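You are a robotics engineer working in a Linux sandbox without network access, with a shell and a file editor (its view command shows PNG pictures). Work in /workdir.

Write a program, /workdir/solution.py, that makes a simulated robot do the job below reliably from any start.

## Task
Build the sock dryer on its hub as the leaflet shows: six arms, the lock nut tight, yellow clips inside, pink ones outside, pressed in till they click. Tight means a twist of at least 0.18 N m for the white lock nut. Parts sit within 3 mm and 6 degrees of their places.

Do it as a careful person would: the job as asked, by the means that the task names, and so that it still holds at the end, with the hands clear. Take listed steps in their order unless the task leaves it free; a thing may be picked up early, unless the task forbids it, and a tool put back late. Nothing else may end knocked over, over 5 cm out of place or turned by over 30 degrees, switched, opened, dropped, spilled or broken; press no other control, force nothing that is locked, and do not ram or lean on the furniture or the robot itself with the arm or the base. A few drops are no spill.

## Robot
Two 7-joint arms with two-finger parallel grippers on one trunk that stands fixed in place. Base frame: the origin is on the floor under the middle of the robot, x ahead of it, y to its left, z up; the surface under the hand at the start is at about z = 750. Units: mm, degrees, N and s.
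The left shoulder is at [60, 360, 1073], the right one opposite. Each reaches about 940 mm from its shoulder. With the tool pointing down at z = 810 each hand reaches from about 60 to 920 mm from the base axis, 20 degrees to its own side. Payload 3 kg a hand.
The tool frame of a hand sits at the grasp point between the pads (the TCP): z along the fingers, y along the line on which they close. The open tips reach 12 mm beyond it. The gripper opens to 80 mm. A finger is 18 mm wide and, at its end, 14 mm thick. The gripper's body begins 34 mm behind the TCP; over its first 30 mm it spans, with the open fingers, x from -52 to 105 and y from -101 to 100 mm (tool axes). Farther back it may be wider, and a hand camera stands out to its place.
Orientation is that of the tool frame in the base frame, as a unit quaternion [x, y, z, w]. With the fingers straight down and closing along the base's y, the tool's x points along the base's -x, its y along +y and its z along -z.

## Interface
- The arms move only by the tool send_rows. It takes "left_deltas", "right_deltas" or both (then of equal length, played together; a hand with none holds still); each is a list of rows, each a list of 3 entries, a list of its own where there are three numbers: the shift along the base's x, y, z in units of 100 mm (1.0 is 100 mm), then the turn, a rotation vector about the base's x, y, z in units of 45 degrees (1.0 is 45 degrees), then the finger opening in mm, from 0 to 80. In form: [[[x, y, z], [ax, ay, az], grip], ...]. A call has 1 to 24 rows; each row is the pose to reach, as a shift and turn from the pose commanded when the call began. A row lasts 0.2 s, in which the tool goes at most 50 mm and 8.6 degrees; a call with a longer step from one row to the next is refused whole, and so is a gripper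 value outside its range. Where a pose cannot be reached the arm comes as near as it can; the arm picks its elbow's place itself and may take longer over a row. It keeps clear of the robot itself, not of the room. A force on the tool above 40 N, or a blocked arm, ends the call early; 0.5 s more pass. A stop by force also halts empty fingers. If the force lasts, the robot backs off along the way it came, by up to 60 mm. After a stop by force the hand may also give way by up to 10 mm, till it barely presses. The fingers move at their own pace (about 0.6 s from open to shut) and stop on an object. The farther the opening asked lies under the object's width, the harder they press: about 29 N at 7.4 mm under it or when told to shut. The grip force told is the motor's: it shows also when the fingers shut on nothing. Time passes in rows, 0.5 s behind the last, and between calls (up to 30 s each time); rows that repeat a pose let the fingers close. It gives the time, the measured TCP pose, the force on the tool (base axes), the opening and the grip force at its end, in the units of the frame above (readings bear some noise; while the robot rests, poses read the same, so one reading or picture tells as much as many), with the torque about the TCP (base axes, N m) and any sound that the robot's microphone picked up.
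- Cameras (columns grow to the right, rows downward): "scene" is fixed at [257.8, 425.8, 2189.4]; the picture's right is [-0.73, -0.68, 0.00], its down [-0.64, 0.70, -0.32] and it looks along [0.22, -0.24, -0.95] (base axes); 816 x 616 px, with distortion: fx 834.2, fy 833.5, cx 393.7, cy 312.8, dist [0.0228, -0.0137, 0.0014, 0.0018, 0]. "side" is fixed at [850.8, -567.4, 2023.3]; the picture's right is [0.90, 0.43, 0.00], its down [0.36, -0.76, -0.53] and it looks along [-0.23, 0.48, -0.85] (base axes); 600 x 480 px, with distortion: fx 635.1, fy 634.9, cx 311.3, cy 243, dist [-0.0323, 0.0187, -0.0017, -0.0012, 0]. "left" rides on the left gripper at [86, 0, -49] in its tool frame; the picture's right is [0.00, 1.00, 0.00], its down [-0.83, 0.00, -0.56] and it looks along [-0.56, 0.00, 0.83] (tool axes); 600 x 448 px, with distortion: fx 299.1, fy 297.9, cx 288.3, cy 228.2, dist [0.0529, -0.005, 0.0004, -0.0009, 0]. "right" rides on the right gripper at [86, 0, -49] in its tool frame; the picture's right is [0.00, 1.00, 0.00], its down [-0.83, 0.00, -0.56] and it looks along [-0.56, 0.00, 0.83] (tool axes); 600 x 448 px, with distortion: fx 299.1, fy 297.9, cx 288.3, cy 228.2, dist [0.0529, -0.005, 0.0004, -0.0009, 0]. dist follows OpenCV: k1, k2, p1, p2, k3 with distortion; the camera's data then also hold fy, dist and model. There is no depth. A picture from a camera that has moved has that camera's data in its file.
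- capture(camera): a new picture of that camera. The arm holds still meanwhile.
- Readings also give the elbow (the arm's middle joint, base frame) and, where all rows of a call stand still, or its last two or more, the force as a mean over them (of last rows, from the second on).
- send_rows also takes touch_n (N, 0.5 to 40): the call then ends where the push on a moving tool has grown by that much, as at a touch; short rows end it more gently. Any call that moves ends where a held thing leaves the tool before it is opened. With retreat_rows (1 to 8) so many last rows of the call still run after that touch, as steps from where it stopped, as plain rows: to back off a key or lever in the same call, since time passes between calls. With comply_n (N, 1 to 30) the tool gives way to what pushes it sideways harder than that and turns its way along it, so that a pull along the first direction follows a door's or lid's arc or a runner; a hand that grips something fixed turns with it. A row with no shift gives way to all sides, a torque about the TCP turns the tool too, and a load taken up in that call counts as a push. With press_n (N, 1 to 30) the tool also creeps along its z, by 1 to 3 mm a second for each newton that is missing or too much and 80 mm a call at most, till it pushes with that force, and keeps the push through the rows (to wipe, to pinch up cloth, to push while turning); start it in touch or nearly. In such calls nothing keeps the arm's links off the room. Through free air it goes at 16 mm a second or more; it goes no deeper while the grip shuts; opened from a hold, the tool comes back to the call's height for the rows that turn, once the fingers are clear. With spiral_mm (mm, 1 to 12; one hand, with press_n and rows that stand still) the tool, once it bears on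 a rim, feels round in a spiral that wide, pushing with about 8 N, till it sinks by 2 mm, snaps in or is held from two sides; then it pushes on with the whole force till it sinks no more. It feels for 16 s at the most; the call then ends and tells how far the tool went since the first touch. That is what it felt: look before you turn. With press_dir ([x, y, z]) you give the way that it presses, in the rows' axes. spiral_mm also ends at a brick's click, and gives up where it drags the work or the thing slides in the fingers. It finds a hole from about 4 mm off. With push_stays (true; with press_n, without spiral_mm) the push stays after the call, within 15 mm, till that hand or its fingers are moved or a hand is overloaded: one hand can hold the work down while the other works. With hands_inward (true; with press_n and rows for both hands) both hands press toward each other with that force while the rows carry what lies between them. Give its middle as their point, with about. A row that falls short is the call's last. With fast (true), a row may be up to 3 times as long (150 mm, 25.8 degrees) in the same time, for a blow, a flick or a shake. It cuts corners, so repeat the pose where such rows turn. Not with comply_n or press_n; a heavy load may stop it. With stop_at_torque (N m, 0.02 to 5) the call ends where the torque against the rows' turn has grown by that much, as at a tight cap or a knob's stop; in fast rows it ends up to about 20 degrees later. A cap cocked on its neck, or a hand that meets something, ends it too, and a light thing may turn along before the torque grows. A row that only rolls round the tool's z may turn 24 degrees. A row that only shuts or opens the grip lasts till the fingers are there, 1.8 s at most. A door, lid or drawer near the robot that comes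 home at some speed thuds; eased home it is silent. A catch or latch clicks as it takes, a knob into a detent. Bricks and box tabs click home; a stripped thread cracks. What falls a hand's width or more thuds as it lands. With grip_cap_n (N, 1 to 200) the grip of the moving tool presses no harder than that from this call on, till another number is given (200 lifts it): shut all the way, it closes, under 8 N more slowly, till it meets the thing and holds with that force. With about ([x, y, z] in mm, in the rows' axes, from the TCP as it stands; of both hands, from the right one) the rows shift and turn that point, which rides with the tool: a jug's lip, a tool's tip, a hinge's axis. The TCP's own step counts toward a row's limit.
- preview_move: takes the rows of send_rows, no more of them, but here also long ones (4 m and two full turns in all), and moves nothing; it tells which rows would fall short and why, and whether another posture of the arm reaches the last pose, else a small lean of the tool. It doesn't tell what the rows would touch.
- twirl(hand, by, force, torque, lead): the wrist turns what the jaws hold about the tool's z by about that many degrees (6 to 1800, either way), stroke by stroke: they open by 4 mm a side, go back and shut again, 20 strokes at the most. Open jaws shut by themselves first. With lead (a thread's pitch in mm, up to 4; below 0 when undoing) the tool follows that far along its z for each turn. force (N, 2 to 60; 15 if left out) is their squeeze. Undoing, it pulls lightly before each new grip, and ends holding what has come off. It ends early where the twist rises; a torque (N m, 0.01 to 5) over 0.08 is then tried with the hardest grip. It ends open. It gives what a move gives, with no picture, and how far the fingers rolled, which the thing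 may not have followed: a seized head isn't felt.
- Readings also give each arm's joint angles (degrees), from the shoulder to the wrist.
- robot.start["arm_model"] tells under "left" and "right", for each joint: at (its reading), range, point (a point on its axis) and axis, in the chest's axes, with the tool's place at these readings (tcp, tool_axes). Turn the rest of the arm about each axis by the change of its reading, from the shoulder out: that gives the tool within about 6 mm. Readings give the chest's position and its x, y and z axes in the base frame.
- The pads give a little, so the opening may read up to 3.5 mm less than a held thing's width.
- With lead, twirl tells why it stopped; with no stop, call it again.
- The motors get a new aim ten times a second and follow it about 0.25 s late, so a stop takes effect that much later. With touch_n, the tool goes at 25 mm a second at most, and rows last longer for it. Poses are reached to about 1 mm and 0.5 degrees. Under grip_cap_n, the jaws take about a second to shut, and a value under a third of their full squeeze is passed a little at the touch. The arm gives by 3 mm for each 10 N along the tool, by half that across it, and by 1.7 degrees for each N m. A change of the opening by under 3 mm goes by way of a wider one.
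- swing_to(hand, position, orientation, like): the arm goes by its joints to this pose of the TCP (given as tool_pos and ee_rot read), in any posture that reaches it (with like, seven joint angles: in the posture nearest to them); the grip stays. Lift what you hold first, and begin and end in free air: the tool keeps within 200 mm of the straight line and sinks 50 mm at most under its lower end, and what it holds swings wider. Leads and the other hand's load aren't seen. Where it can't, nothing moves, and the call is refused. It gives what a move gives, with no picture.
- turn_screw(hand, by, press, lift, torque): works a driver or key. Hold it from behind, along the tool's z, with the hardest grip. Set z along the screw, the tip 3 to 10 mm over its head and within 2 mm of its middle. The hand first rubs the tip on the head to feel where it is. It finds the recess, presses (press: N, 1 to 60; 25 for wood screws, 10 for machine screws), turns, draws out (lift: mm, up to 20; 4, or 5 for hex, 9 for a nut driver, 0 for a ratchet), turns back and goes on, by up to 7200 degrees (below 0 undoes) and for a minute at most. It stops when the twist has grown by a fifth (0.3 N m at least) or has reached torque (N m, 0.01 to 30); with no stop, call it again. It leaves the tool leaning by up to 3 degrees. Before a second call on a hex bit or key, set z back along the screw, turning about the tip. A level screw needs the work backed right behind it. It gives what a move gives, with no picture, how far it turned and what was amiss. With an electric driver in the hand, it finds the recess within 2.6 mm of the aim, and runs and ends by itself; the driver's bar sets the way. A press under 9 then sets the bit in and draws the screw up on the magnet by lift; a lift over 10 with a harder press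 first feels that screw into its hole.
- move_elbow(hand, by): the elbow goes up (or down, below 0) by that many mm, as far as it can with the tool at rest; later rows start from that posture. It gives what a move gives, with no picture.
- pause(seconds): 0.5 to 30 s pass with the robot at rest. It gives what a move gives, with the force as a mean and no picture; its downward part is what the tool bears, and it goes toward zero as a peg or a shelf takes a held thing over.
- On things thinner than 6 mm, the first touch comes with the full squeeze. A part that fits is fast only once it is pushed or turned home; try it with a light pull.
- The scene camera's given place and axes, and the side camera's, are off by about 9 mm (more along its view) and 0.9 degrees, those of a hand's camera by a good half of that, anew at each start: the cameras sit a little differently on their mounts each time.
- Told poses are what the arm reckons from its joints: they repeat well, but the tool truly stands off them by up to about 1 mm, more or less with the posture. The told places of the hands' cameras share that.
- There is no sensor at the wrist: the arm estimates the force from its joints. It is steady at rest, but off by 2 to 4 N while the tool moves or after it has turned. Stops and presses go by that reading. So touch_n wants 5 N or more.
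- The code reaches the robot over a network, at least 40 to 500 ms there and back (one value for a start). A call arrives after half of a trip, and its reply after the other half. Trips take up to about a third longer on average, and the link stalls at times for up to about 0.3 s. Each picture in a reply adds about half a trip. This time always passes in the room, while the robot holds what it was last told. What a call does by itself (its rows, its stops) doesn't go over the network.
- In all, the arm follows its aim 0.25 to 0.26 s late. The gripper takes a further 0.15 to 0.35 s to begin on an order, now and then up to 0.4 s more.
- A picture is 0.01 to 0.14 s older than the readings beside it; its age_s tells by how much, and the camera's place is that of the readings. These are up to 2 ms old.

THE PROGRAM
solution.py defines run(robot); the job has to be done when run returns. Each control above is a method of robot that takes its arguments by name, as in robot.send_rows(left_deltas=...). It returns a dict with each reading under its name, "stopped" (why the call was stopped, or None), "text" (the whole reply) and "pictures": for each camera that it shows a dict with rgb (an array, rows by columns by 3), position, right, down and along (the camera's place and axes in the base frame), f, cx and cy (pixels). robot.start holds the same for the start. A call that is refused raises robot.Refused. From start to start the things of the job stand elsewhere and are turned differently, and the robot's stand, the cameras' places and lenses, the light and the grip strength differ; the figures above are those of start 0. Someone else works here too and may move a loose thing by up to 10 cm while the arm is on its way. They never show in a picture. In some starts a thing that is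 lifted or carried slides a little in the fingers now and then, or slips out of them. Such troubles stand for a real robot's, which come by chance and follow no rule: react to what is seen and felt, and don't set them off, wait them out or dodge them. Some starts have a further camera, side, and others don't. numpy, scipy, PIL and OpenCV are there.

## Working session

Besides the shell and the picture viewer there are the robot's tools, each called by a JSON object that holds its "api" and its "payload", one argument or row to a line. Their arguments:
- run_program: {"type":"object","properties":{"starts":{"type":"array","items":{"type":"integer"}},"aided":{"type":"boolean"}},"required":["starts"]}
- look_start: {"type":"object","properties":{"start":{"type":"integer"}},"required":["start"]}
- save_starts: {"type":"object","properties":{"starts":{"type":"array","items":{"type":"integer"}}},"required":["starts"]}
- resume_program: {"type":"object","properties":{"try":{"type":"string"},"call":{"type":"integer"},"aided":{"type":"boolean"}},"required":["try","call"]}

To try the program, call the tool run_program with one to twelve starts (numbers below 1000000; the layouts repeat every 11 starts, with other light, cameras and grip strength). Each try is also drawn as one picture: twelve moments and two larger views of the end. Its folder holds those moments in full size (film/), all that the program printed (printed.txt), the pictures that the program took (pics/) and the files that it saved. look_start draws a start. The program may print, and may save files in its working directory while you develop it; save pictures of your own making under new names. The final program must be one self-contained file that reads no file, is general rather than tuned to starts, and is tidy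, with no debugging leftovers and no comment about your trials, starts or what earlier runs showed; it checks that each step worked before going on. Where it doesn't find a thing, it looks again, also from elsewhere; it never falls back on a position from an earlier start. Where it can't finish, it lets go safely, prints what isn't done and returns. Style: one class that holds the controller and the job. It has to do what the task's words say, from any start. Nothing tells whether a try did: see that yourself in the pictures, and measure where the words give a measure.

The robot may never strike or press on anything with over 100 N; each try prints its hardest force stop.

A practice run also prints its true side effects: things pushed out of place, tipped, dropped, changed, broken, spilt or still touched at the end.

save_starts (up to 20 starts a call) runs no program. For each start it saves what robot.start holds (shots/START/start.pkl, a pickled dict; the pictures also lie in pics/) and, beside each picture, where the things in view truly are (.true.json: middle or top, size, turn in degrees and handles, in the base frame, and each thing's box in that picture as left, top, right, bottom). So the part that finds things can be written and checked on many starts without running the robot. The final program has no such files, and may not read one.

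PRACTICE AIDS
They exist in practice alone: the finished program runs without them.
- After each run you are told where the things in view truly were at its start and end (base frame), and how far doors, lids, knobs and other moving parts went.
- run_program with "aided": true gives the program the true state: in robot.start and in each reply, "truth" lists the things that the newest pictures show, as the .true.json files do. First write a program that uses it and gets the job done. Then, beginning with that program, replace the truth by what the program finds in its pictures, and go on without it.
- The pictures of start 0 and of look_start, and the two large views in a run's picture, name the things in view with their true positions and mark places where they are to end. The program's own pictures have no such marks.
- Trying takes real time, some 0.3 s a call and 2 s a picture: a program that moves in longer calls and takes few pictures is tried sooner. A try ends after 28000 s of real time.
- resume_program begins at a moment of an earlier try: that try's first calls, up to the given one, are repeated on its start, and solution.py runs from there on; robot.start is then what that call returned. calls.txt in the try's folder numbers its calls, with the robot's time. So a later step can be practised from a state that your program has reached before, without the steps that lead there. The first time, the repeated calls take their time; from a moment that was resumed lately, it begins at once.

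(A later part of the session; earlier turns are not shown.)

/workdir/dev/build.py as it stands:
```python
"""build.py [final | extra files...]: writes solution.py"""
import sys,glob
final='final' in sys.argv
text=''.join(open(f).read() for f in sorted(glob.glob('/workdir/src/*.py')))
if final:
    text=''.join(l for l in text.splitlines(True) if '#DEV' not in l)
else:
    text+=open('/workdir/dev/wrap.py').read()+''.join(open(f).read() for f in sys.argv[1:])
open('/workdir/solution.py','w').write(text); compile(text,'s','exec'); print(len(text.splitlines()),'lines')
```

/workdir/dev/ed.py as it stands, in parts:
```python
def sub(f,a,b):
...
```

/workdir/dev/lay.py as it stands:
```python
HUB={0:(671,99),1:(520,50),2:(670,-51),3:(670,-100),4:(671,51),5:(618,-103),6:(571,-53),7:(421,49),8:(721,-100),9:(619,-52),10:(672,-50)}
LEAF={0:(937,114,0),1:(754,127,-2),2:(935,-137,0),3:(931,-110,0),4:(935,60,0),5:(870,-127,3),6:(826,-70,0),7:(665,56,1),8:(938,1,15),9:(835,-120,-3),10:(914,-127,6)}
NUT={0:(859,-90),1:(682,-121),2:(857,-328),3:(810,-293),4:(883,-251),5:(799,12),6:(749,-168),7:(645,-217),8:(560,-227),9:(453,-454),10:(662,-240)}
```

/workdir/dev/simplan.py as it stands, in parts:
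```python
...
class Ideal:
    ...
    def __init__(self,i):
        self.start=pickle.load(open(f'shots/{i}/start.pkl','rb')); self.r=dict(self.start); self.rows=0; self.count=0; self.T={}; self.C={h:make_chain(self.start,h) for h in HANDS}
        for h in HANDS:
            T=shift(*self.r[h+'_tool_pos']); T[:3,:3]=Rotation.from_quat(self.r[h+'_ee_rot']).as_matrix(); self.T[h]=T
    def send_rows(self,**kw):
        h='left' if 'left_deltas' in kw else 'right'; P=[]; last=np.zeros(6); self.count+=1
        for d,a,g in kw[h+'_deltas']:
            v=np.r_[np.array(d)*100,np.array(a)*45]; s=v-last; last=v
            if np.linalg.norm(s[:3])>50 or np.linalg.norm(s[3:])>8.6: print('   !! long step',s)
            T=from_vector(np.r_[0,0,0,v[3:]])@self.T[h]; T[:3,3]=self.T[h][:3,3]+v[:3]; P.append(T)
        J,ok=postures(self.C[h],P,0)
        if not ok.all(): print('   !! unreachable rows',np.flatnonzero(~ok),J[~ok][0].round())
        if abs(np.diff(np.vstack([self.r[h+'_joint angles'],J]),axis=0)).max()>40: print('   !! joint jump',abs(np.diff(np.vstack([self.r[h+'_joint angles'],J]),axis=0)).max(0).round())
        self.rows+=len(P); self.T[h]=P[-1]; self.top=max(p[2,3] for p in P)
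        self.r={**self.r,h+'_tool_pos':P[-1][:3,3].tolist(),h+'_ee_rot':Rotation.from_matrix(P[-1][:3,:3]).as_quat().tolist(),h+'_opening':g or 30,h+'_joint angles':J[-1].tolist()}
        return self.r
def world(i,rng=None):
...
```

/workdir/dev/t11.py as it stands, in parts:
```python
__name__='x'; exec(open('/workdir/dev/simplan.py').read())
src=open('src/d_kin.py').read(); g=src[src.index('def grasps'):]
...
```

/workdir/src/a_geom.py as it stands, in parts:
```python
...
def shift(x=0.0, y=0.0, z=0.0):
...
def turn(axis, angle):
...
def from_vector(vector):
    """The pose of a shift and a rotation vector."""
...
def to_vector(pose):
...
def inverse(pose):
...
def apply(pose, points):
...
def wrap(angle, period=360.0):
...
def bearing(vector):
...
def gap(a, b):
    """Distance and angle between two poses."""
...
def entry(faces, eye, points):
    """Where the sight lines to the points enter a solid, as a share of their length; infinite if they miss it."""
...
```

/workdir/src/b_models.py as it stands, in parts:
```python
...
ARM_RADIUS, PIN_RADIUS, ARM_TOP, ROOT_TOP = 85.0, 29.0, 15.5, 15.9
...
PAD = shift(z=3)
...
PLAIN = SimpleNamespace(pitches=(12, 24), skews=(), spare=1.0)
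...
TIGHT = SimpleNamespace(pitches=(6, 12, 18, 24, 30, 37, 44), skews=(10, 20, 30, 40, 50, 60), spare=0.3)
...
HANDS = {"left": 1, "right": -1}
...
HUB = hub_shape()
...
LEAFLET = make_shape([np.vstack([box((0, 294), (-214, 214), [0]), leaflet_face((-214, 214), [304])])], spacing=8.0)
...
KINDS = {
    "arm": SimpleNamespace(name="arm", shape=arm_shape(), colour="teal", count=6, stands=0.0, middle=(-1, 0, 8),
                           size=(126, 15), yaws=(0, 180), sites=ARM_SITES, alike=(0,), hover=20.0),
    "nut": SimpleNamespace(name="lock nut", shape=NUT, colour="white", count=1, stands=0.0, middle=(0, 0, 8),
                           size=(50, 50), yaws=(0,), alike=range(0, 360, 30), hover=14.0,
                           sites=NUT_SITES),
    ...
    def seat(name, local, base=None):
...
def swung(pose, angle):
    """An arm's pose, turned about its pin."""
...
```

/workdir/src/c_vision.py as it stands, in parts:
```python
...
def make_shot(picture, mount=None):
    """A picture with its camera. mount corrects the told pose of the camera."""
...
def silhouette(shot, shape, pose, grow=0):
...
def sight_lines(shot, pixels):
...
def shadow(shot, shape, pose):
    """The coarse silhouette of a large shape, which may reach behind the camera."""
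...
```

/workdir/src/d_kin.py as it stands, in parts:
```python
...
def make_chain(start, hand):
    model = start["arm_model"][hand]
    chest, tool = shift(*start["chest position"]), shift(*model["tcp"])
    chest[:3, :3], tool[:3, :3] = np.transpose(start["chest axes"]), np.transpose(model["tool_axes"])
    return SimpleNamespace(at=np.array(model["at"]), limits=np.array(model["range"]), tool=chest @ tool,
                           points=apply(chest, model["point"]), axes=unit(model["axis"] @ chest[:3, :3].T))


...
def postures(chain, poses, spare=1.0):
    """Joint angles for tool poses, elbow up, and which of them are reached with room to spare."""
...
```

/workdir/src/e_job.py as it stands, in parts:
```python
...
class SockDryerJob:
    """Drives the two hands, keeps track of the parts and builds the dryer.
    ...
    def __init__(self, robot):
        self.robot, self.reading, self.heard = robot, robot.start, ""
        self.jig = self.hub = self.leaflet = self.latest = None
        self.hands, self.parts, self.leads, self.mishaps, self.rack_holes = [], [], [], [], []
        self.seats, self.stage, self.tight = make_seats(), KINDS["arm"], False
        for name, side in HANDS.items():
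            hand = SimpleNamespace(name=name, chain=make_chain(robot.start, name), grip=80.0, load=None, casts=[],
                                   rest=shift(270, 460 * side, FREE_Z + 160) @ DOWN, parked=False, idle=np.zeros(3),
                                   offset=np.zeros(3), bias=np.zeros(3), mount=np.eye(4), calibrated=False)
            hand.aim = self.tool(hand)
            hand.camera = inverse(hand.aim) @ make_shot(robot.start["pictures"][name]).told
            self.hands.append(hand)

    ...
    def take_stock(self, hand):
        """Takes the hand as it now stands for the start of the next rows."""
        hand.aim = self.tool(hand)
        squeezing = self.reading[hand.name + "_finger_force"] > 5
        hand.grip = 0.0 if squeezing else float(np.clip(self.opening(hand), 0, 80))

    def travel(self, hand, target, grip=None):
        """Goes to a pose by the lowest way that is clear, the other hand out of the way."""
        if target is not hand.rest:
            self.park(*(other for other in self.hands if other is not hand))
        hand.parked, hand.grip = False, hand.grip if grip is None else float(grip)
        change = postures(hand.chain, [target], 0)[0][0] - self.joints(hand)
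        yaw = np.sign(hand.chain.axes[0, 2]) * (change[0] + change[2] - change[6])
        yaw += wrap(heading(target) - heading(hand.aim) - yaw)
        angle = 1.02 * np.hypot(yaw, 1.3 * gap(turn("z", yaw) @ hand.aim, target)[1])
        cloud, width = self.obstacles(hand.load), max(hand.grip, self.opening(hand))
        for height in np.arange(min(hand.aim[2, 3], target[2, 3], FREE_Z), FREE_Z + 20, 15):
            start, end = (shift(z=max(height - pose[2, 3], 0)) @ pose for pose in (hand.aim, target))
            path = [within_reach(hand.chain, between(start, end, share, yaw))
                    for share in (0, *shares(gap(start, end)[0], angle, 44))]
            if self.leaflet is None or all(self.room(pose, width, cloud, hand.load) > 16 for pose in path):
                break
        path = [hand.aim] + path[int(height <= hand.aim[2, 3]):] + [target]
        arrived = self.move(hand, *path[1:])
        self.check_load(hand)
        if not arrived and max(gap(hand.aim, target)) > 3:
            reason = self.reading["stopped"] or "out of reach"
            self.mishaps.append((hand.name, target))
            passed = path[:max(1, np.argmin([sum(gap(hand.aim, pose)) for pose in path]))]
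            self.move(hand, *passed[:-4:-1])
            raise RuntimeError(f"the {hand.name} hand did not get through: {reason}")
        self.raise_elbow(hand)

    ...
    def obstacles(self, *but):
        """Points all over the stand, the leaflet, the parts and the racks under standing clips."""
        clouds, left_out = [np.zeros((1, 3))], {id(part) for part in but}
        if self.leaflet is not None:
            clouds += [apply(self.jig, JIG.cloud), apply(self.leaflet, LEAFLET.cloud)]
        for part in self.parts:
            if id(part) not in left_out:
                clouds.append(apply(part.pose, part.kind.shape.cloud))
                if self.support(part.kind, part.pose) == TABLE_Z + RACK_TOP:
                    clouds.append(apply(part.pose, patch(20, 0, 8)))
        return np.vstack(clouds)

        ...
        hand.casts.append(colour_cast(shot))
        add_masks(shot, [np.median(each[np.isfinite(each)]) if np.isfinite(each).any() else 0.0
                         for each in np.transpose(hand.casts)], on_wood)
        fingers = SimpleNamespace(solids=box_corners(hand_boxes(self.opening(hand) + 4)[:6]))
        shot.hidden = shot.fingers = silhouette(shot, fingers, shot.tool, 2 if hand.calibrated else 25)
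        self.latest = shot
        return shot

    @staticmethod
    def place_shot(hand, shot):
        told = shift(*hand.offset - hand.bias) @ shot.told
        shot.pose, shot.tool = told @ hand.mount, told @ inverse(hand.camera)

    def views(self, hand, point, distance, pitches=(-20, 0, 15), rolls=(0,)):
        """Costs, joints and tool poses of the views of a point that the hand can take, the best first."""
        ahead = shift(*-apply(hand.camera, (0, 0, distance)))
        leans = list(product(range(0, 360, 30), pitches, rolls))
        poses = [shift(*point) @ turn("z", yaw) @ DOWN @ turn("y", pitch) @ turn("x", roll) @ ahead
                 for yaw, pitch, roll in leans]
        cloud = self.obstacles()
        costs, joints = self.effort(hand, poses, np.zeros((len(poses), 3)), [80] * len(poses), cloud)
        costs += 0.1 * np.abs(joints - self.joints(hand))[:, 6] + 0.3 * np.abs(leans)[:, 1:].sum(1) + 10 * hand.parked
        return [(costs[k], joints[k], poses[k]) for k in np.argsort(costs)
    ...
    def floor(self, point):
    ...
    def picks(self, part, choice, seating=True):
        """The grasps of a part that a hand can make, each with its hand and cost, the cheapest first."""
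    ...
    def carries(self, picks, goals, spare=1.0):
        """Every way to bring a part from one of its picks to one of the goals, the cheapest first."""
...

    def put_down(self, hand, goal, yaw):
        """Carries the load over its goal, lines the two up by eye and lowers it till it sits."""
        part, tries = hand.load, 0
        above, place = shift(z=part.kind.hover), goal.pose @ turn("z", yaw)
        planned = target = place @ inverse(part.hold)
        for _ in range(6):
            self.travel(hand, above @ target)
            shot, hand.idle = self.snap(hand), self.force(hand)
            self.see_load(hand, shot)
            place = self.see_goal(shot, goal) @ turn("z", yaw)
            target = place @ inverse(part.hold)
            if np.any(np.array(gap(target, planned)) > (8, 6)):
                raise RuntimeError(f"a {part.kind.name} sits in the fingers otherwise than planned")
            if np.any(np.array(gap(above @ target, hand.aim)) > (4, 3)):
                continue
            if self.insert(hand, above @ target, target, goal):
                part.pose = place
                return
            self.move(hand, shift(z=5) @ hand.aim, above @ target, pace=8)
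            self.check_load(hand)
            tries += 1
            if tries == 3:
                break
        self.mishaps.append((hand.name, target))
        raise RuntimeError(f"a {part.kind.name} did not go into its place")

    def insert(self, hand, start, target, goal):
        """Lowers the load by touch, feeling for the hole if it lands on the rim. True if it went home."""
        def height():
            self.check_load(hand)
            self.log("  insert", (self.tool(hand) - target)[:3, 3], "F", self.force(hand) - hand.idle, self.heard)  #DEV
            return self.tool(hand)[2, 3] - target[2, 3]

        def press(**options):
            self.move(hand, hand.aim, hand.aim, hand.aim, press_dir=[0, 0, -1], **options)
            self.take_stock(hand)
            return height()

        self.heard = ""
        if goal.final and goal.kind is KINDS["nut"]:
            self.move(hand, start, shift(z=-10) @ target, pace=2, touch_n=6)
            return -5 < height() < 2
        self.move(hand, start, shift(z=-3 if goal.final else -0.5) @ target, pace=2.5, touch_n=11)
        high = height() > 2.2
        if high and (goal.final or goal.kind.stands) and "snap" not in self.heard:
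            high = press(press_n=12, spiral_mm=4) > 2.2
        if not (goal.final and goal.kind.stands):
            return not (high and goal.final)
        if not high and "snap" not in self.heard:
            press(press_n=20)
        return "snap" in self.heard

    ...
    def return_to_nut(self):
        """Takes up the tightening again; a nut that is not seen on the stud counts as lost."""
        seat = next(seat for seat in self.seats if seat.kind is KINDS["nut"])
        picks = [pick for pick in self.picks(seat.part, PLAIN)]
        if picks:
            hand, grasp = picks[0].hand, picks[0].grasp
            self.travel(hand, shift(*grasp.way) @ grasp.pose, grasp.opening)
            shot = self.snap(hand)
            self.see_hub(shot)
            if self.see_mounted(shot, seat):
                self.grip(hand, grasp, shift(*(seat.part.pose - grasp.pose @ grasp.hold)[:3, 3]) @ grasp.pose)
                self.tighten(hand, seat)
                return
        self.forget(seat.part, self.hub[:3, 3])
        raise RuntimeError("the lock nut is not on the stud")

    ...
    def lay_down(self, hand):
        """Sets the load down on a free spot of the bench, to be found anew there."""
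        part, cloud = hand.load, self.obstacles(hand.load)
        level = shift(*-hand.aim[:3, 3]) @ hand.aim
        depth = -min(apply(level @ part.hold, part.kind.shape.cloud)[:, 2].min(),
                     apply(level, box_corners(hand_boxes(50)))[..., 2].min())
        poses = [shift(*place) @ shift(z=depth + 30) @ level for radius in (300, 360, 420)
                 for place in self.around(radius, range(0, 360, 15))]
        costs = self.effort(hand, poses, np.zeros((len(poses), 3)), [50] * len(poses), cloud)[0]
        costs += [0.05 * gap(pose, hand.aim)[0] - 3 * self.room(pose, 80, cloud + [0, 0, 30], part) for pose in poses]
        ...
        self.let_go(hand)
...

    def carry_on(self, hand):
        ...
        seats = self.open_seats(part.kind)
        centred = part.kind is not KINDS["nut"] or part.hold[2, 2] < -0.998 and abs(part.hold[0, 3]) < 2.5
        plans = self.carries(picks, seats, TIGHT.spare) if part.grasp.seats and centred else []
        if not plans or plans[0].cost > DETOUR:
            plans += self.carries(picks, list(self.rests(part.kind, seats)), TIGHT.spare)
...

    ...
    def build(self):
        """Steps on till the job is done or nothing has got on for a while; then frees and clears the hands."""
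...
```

```bash
cd /workdir && cat > dev/fake.py <<'EOF'
"""Offline stand-in robot with a crude renderer: only to catch logic errors. fake.py LAYOUT [event@n ...]"""
import sys; _argv=sys.argv; __name__='x'; exec(open('/workdir/dev/simplan.py').read())
COL={'teal':(45,140,160),'yellow':(200,170,40),'pink':(210,90,130),'white':(200,200,200)}
class Fake(Ideal):
    def __init__(self,i,events):
        super().__init__(i); w=world(i); self.w=w; self.things=w.parts; self.held={h:None for h in HANDS}; self.open={h:80. for h in HANDS}; self.events=events; self.grips=0; self.t=0
        self.cam={h:inverse(self.T[h])@make_shot(self.start['pictures'][h]).told for h in HANDS}; self.rays={}; self.rng=np.random.default_rng(i)
        for p in self.things: p.on=None
    def seats(self,kind):
        if kind.name=='arm': return [self.w.jig@turn('z',a)@shift(85) for a in range(0,360,60)]
        if kind.name=='lock nut': return [self.w.jig@shift(z=30.4)]
        return [p.pose@shift(a,0,ARM_TOP) for p in self.things if p.kind.name=='arm' and p.on for a in (0,52)]
    def drop(self,p):
        f=self.w.floor(apply(p.pose,p.kind.middle)); xy=p.pose[:2,3]+self.rng.uniform(-25,25,2); y=turn('z',self.rng.uniform(0,360))
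        if p.kind.stands: p.pose=shift(*xy,f+6.2)@y@turn('x',90)
        else: p.pose=shift(*xy,f)@y
        print('      ** dropped',p.kind.name,to_vector(p.pose).round())
    def reply(self,h,stopped=None,heard=''):
        T=self.T[h]; J,ok=postures(self.C[h],[T],0)
        self.r={**self.r,'pictures':{},'text':'','stopped':stopped,'heard':heard,'time_s':self.t,h+'_tool_pos':T[:3,3].tolist(),h+'_ee_rot':Rotation.from_matrix(T[:3,:3]).as_quat().tolist(),h+'_opening':self.open[h],h+'_finger_force':26*(self.held[h] is not None or self.open[h]<1),h+'_joint angles':J[0].tolist()}
        return self.r
    def fingers(self,h,g):
        T=self.T[h]
        if self.held[h] and g>self.open[h]+1:
            p=self.held[h][0]; self.held[h]=None
            p.on=any(np.linalg.norm((s-p.pose)[:3,3])<2.5 for s in self.seats(p.kind)) or p.on
            if p.kind.stands and not p.on and abs(p.pose[2,3]-766)>2: self.drop(p)
        if self.held[h]: return
        if g<1 and self.open[h]>1:
            for p in self.things:
                L=apply(inverse(T)@p.pose,p.kind.shape.points); L=L[(abs(L[:,0])<9)&(abs(L[:,1])<self.open[h]/2+1)&(L[:,2]<12)&(L[:,2]>-12)]
                if len(L)>3:
                    self.grips+=1; hold=inverse(T)@p.pose
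                    if p.kind.name=='arm':
                        y=inverse(p.pose)[:3,:3]@T[:3,1]; c=shift(*apply(T,(0,0,3))); hold=inverse(T)@c@turn('z',wrap(bearing(y)-90,180))@inverse(c)@p.pose
                        L=apply(hold,p.kind.shape.points); L=L[(abs(L[:,0])<9)&(L[:,2]<12)]
                    self.held[h]=[p,hold]; self.open[h]=np.ptp(L[:,1])-.7; return
        self.open[h]=g
    def send_rows(self,**kw):
        h='left' if 'left_deltas' in kw else 'right'; T0=self.T[h]; r=self.r; super().send_rows(**kw); self.r=r; self.T[h]=T0; self.t+=.7
        ev=self.events.get(self.grips)
        if self.held[h] and ev in('slide','slip') and len(kw[h+'_deltas'])>6:
            self.events.pop(self.grips); p=self.held[h][0]; print('      **',ev)
            if ev=='slide': self.held[h][1]=PAD@turn('y',7)@shift(3,0,3)@inverse(PAD)@self.held[h][1]
            else: self.held[h]=None; self.open[h]=0; self.drop(p)
        for d,a,g in kw[h+'_deltas']:
            T=from_vector(np.r_[0,0,0,np.array(a)*45])@T0; T[:3,3]=T0[:3,3]+np.array(d)*100; self.T[h]=T; self.t+=.2
            if self.events.get(self.grips+1)=='move' and not self.held[h]:
                for p in self.things:
                    if not p.on and not p.kind.stands and np.linalg.norm((p.pose-T)[:3,3])<90 and self.events.pop(self.grips+1,0): p.pose=shift(-60,50*np.sign(p.pose[1,3]))@p.pose@turn('z',20); print('      ** moved')
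            if self.held[h]:
                p,hold=self.held[h]; p.pose=T@hold
                for s in self.seats(p.kind) if 'touch_n' in kw or 'press_n' in kw else ():
                    pin=(-56,0,0) if p.kind.name=='arm' else (0,0,0); e=apply(p.pose,pin)-apply(s,pin); off=np.hypot(*e[:2])
                    if 'spiral_mm' in kw and off<5 or off<1 and e[2]<0:
                        self.T[h]=shift(*-e)@T; p.pose=self.T[h]@hold; return self.reply(h,'touch','snap' if p.kind.stands else '')
                    rim=0 if p.kind.name=='lock nut' else 9
                    if 1<=off<9 and e[2]<rim:
                        self.T[h]=shift(z=rim-e[2])@T; p.pose=self.T[h]@hold; return self.reply(h,'touch')
            self.fingers(h,g)
        return self.reply(h)
    def twirl(self,hand,by,lead,torque=None):
        self.count+=1; self.t+=abs(by)/12; self.fingers(hand,54); n=[p for p in self.things if p.kind.name=='lock nut'][0]
        z=n.pose[2,3]-828-by/144; n.pose=self.w.jig@shift(z=max(z,15.4)); self.T[hand]=shift(z=-by/300)@self.T[hand]
        if z<15.4:
            for p in self.things:
                if p.kind.name=='arm' and p.on: p.pose=swung(p.pose,self.rng.uniform(1,2.6))
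        return self.reply(hand,'the twist at the wrist rose to the torque asked for' if z<15.4 else None)
    def move_elbow(self,hand,by): return self.reply(hand)
    def capture(self,camera):
        self.count+=1; C=self.T[camera]@self.cam[camera]; p={**self.start['pictures'][camera],'position':C[:3,3],'right':C[:3,0],'down':C[:3,1],'along':C[:3,2]}; s=make_shot(p); H,W=s.hidden.shape
        if camera not in self.rays: self.rays[camera]=(sight_lines(s,np.stack(np.meshgrid(np.arange(W),np.arange(H)),-1))@C[:3,:3]).reshape(H,W,3)
        im=np.empty((H,W,3),np.float32); im[:]=(25,75,72); Z=np.full((H,W),np.inf)
        for shape,pose,col in [(q.kind.shape,q.pose,COL[q.kind.colour]) for q in self.things]+[(HUB,self.w.jig,COL['white']),(LEAFLET,self.w.leaflet,COL['white'])]:
            eye=apply(inverse(pose),C[:3,3]); R=(inverse(pose)@C)[:3,:3]
            for corners,faces in zip(shape.solids,shape.planes):
                m=silhouette(s,SimpleNamespace(solids=[corners]),pose,1)>0 if shape is not LEAFLET else shadow(s,shape,pose)>0
                if not m.any(): continue
                d=self.rays[camera][m]@R.T; t=entry(faces,eye,eye+d); ok=t<Z[m]; idx=tuple(a[ok] for a in np.nonzero(m))
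                if not ok.any(): continue
                P=eye+d[ok]*t[ok,None]; n=faces[(P@faces[:,:3].T+faces[:,3]).argmax(1),:3]@pose[:3,:3].T
                Z[idx]=t[ok]; im[idx]=np.outer((.72+.28*(n@[.3,.2,.93]))*(1-.25*(P[:,2]<4.2)*(shape is HUB)),col)
        D=self.rays[camera]@C[:3,:3].T
        for z in np.linspace(828,816,9):
            t=(z-C[2,3])/np.minimum(D[...,2],-1e-6); m=(np.linalg.norm(C[:2,3]+D[...,:2]*t[...,None]-self.w.jig[:2,3],axis=2)<157)&(t<Z)&(t>0); Z[m]=t[m]; im[m]=np.array((175,140,90))*(1 if z==828 else .7)
        return {'pictures':{camera:{**p,'rgb':im.astype(np.uint8)}},'text':'','stopped':None}
if len(_argv)>1:
    robot=Fake(int(_argv[1]),{int(a.split('@')[1]):a.split('@')[0] for a in _argv[2:]}); job=SockDryerJob(robot); job.checkpoint=lambda:None; t=time.time(); job.build(); print('cpu',round(time.time()-t),'sim',round(robot.t))
EOF
timeout 570 python3 dev/fake.py 1 move@2 slide@3 slip@5 slide@8 slide@11 > /tmp/f1.txt 2>&1; tail -n 30 /tmp/f1.txt | cut -c1-200; grep -c . /tmp/f1.txt; grep -E "Planning|\*\*|!!" /tmp/f1.txt
```

```text
[28]    found arm [423. 348. 750.  -0.   0.  20.] score 0.76 d 349
[28]    found arm [ 368.  258.  750.   -0.    0. -160.] score 0.7 d 323
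[28]    found arm [515. 321. 750.   0.  -0.  92.] score 0.78 d 367
[28]    found arm [410. 449. 750.   0.   0. 150.] score 0.76 d 394
[28]    found arm [656. 272. 750.   0.  -0.   9.] score 0.74 d 436
[30]    found arm [644. 394. 750.  -0.  -0.  43.] score 0.76 d 380
[30] jig [520.    50.   828.     0.     0.    29.99] leaflet [762.82 126.58 750.     0.     0.    -2.  ]
[30] PLAN arm left [656. 272.] -> [519. -35.] seat site (-24, 0, 11.7) 90 lean 12 twist 0 cost 8 10
[32]   hover [ 0.   -0.03  0.    0.   -0.   -0.01] d 143.64 known True
[33]   grip 13.3 26 [0. 0. 0.] [ 0.  0. -0.  0. -0.  0.]
Traceback (most recent call last):
  File "/workdir/dev/fake.py", line 88, in <module>
    robot=Fake(int(_argv[1]),{int(a.split('@')[1]):a.split('@')[0] for a in _argv[2:]}); job=SockDryerJob(robot); job.checkpoint=lambda:None; t=time.time(); job.build(); print('cpu',round(time.time()-
                                                                                                                                                             ~~~~~~~~~^^
  File "/workdir/src/e_job.py", line 869, in build
    if self.step():
       ~~~~~~~~~^^
  File "/workdir/src/e_job.py", line 860, in step
    self.mount(due)
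    ~~~~~~~~~~^^^^^
  File "/workdir/src/e_job.py", line 838, in mount
    self.pick_up(plan.pick)
    ~~~~~~~~~~~~^^^^^^^^^^^
  File "/workdir/src/e_job.py", line 654, in pick_up
    self.check_load(hand)
    ~~~~~~~~~~~~~~~^^^^^^
  File "/workdir/src/e_job.py", line 117, in check_load
    if part and self.opening(hand) < part.width - 8:
                                     ^^^^^^^^^^
AttributeError: 'types.SimpleNamespace' object has no attribute 'width'
45
```

```bash
cd /workdir && sed -i 's/< part.width - 8:/< part.grasp.site.width - 8:/' src/e_job.py && (timeout 570 python3 dev/fake.py 1 move@2 slide@3 slip@5 slide@8 slide@11 > /tmp/f1.txt 2>&1 & timeout 570 python3 dev/fake.py 7 > /tmp/f2.txt 2>&1; wait); for f in /tmp/f1.txt /tmp/f2.txt; do tail -n 12 $f | cut -c1-200; grep -c . $f; grep -E "Planning|\*\*|!!" $f; done
```

```text
[180]    again lock nut [230. -30. 750.  -0.  -0.  31.] score 0.32 view 1.0 d 130 moved [ 3.55 34.36]
[180]   hover [ 0.  0.  0.  0. -0.  0.] d inf known False
Planning anew: a lock nut is not where it was seen.
[180] look [233. -29. 750.] [0, 1, 0, 0]
[182] look [275. -64. 750.] [0, 1, 0, 0]
[184]    found lock nut [232. -26. 750.  -0.  -0.  -9.] score 0.66 d 374
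[184] PLAN lock nut right [232. -26.] -> [520.  50.] seat site (0, 0, 15) 90 lean 0 twist 0 cost 21 21
[186]    again lock nut [231. -28. 750.  -0.  -0.  -1.] score 0.37 view 1.0 d 130 moved [2.35 7.3 ]
[186]   hover [ 0. -0.  0.  0. -0. -0.] d inf known False
Planning anew: a lock nut is not where it was seen.
Not done: 1 x lock nut not mounted; 6 x yellow clip not mounted; 6 x pink clip not mounted; the lock nut is not tight.
cpu 60 sim 318
177
      ** moved
Planning anew: a arm is not where it was seen.
      ** slide
Planning anew: a arm sits in the fingers otherwise than planned.
      ** slip
      ** dropped arm [424. 371. 750.   0.   0.  52.]
Planning anew: a arm slipped out of the left hand.
      ** slide
Planning anew: a lock nut sits in the fingers otherwise than planned.
Planning anew: a lock nut is not where it was seen.
Planning anew: no further lock nut was found.
Planning anew: a lock nut is not where it was seen.
Planning anew: a lock nut is not where it was seen.
Planning anew: a lock nut is not where it was seen.
Planning anew: a lock nut is not where it was seen.
Planning anew: a lock nut is not where it was seen.
Planning anew: a lock nut is not where it was seen.
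Planning anew: a lock nut is not where it was seen.
Planning anew: a lock nut is not where it was seen.
Planning anew: a lock nut is not where it was seen.
[258]   seen yellow clip [  -0.14   -0.03    0.   -178.02] score 0.72 view 1.0 col 0.9
[258]   seen yellow clip [  -0.13   -0.27   -0.   -178.98] score 0.72 view 1.0 col 0.88
[258]   seen yellow clip [  0.45   0.     0.   177.85] score 0.68 view 1.0 col 0.88
[258]   seen yellow clip [-0.18  0.03  0.   -0.71] score 0.77 view 1.0 col 0.87
[258]   seen pink clip [-0.11 -0.07  0.   -0.89] score 0.78 view 1.0 col 0.92
[258]   seen pink clip [  -0.14   -0.02   -0.   -179.57] score 0.78 view 1.0 col 0.92
[258]   seen pink clip [  -0.16    0.04    0.   -178.65] score 0.72 view 1.0 col 0.93
[258]   seen pink clip [  -0.81   -0.3    -0.   -178.09] score 0.71 view 1.0 col 0.9
[258]   seen pink clip [  0.51   0.04   0.   179.92] score 0.68 view 1.0 col 0.9
[258]   seen pink clip [-0.17  0.08 -0.   -1.09] score 0.82 view 1.0 col 0.94
Not done: an arm stands a little crooked.
cpu 75 sim 701
299
```

```bash
cd /workdir && cat > /tmp/e3.py <<'EOF'
import sys,re; sys.path.insert(0,'/workdir/dev')
from ed import *
f='/workdir/src/e_job.py'; s=open(f).read()
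s=re.sub(r'f"a \{(part\.)?kind\.name\}',lambda m:'f"the {%skind.name}'%(m.group(1) or ''),s); open(f,'w').write(s)
sub('e',"            if id(part) not in left_out:\n","            if id(part) not in left_out and part.hold is None:\n")
sub('e',"""            if np.any(np.array(gap(target, planned)) > (8, 6)):""","""            if np.any(np.array(gap(target, planned)) > (8, 6)) or goal.final and not self.mountable(part):""")
sub('e','''        centred = part.kind is not KINDS["nut"] or part.hold[2, 2] < -0.998 and abs(part.hold[0, 3]) < 2.5
        plans = self.carries(picks, seats, TIGHT.spare) if part.grasp.seats and centred else []
''','''        plans = self.carries(picks, seats, TIGHT.spare) if self.mountable(part) else []
''')
sub('e','''    def put_down(self, hand, goal, yaw):''','''    @staticmethod
    def mountable(part):
        """Whether a part can be mounted as it is held; the nut has to lie on the axis that the wrist turns about."""
        centred = part.hold[2, 2] < -0.9985 and abs(apply(part.hold, (0, 0, 15))[0]) < 2
        return part.grasp.seats and (centred or part.kind is not KINDS["nut"])

    def put_down(self, hand, goal, yaw):''')
sub('e',"self.obstacles(hand.load), max(","self.obstacles(), max(")
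sub('e',"hand.load, self.obstacles(hand.load)","hand.load, self.obstacles()")
sub('e',"picks = [pick for pick in self.picks(seat.part, PLAIN)]","picks = self.picks(seat.part, PLAIN)")
sub('/workdir/dev/fake.py',"            if p.kind.stands and not p.on and","            if not p.on and not p.kind.stands: p.pose=shift(*p.pose[:2,3],self.w.floor(p.pose[:3,3]))@turn('z',bearing(p.pose[:,0]))\n            if p.kind.stands and not p.on and")
EOF
python3 /tmp/e3.py; timeout 570 python3 dev/fake.py 1 move@2 slide@3 slip@5 slide@8 slide@11 > /tmp/f1.txt 2>&1; for f in /tmp/f1.txt; do tail -n 3 $f | cut -c1-200; grep -c . $f; grep -E -A1 "Planning|\*\*|!!" $f | cut -c1-200; done; python3 dev/build.py
```

```text
[256]   seen pink clip [ -0.08  -0.05   0.   178.88] score 0.8 view 1.0 col 0.92
The sock dryer is built.
cpu 60 sim 633
268
      ** moved
[41]    again arm [ 368.  258.  750.   -0.    0. -160.] score 0.0 view 1.0 d 119 moved [0. 0.]
--
Planning anew: the arm is not where it was seen.
[41] look [369. 258. 750.] [1, 0, 0, 0]
--
      ** slide
[58]   load [ 3.56 -0.    2.49 -0.01  7.17  0.  ] score 0.72 merit 0.14 0.72
--
Planning anew: the arm sits in the fingers otherwise than planned.
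[60]   load [ 0.    0.    0.   -0.01  0.01 -0.  ] score 0.73 merit 0.73 0.77
--
      ** slip
      ** dropped arm [424. 371. 750.   0.   0.  52.]
Planning anew: the arm slipped out of the left hand.
[77] look [573.  19. 828.] [1, 0, 0, 0]
--
      ** slide
[106]   load [ 3.38 -0.    2.59  0.03  7.06 -0.06] score 0.92 merit -0.48 0.46
--
Planning anew: the lock nut sits in the fingers otherwise than planned.
[108]   load [-0.02 -0.    0.01  0.   -0.01 -0.02] score 0.96 merit 0.96 0.96
--
   !! joint jump [21.  2.  7.  2. 62.  3. 48.]
[152]   grip 11.39 26 [0. 0. 0.] [ 0.  0.  0. -0.  0.  0.]
   !! joint jump [20.  4.  5.  2. 67.  4. 51.]
[155]   load [-0.09 -0.02 -0.08 -0.01  0.11  0.02] score 0.92 merit 0.92 0.92
1686 lines
```

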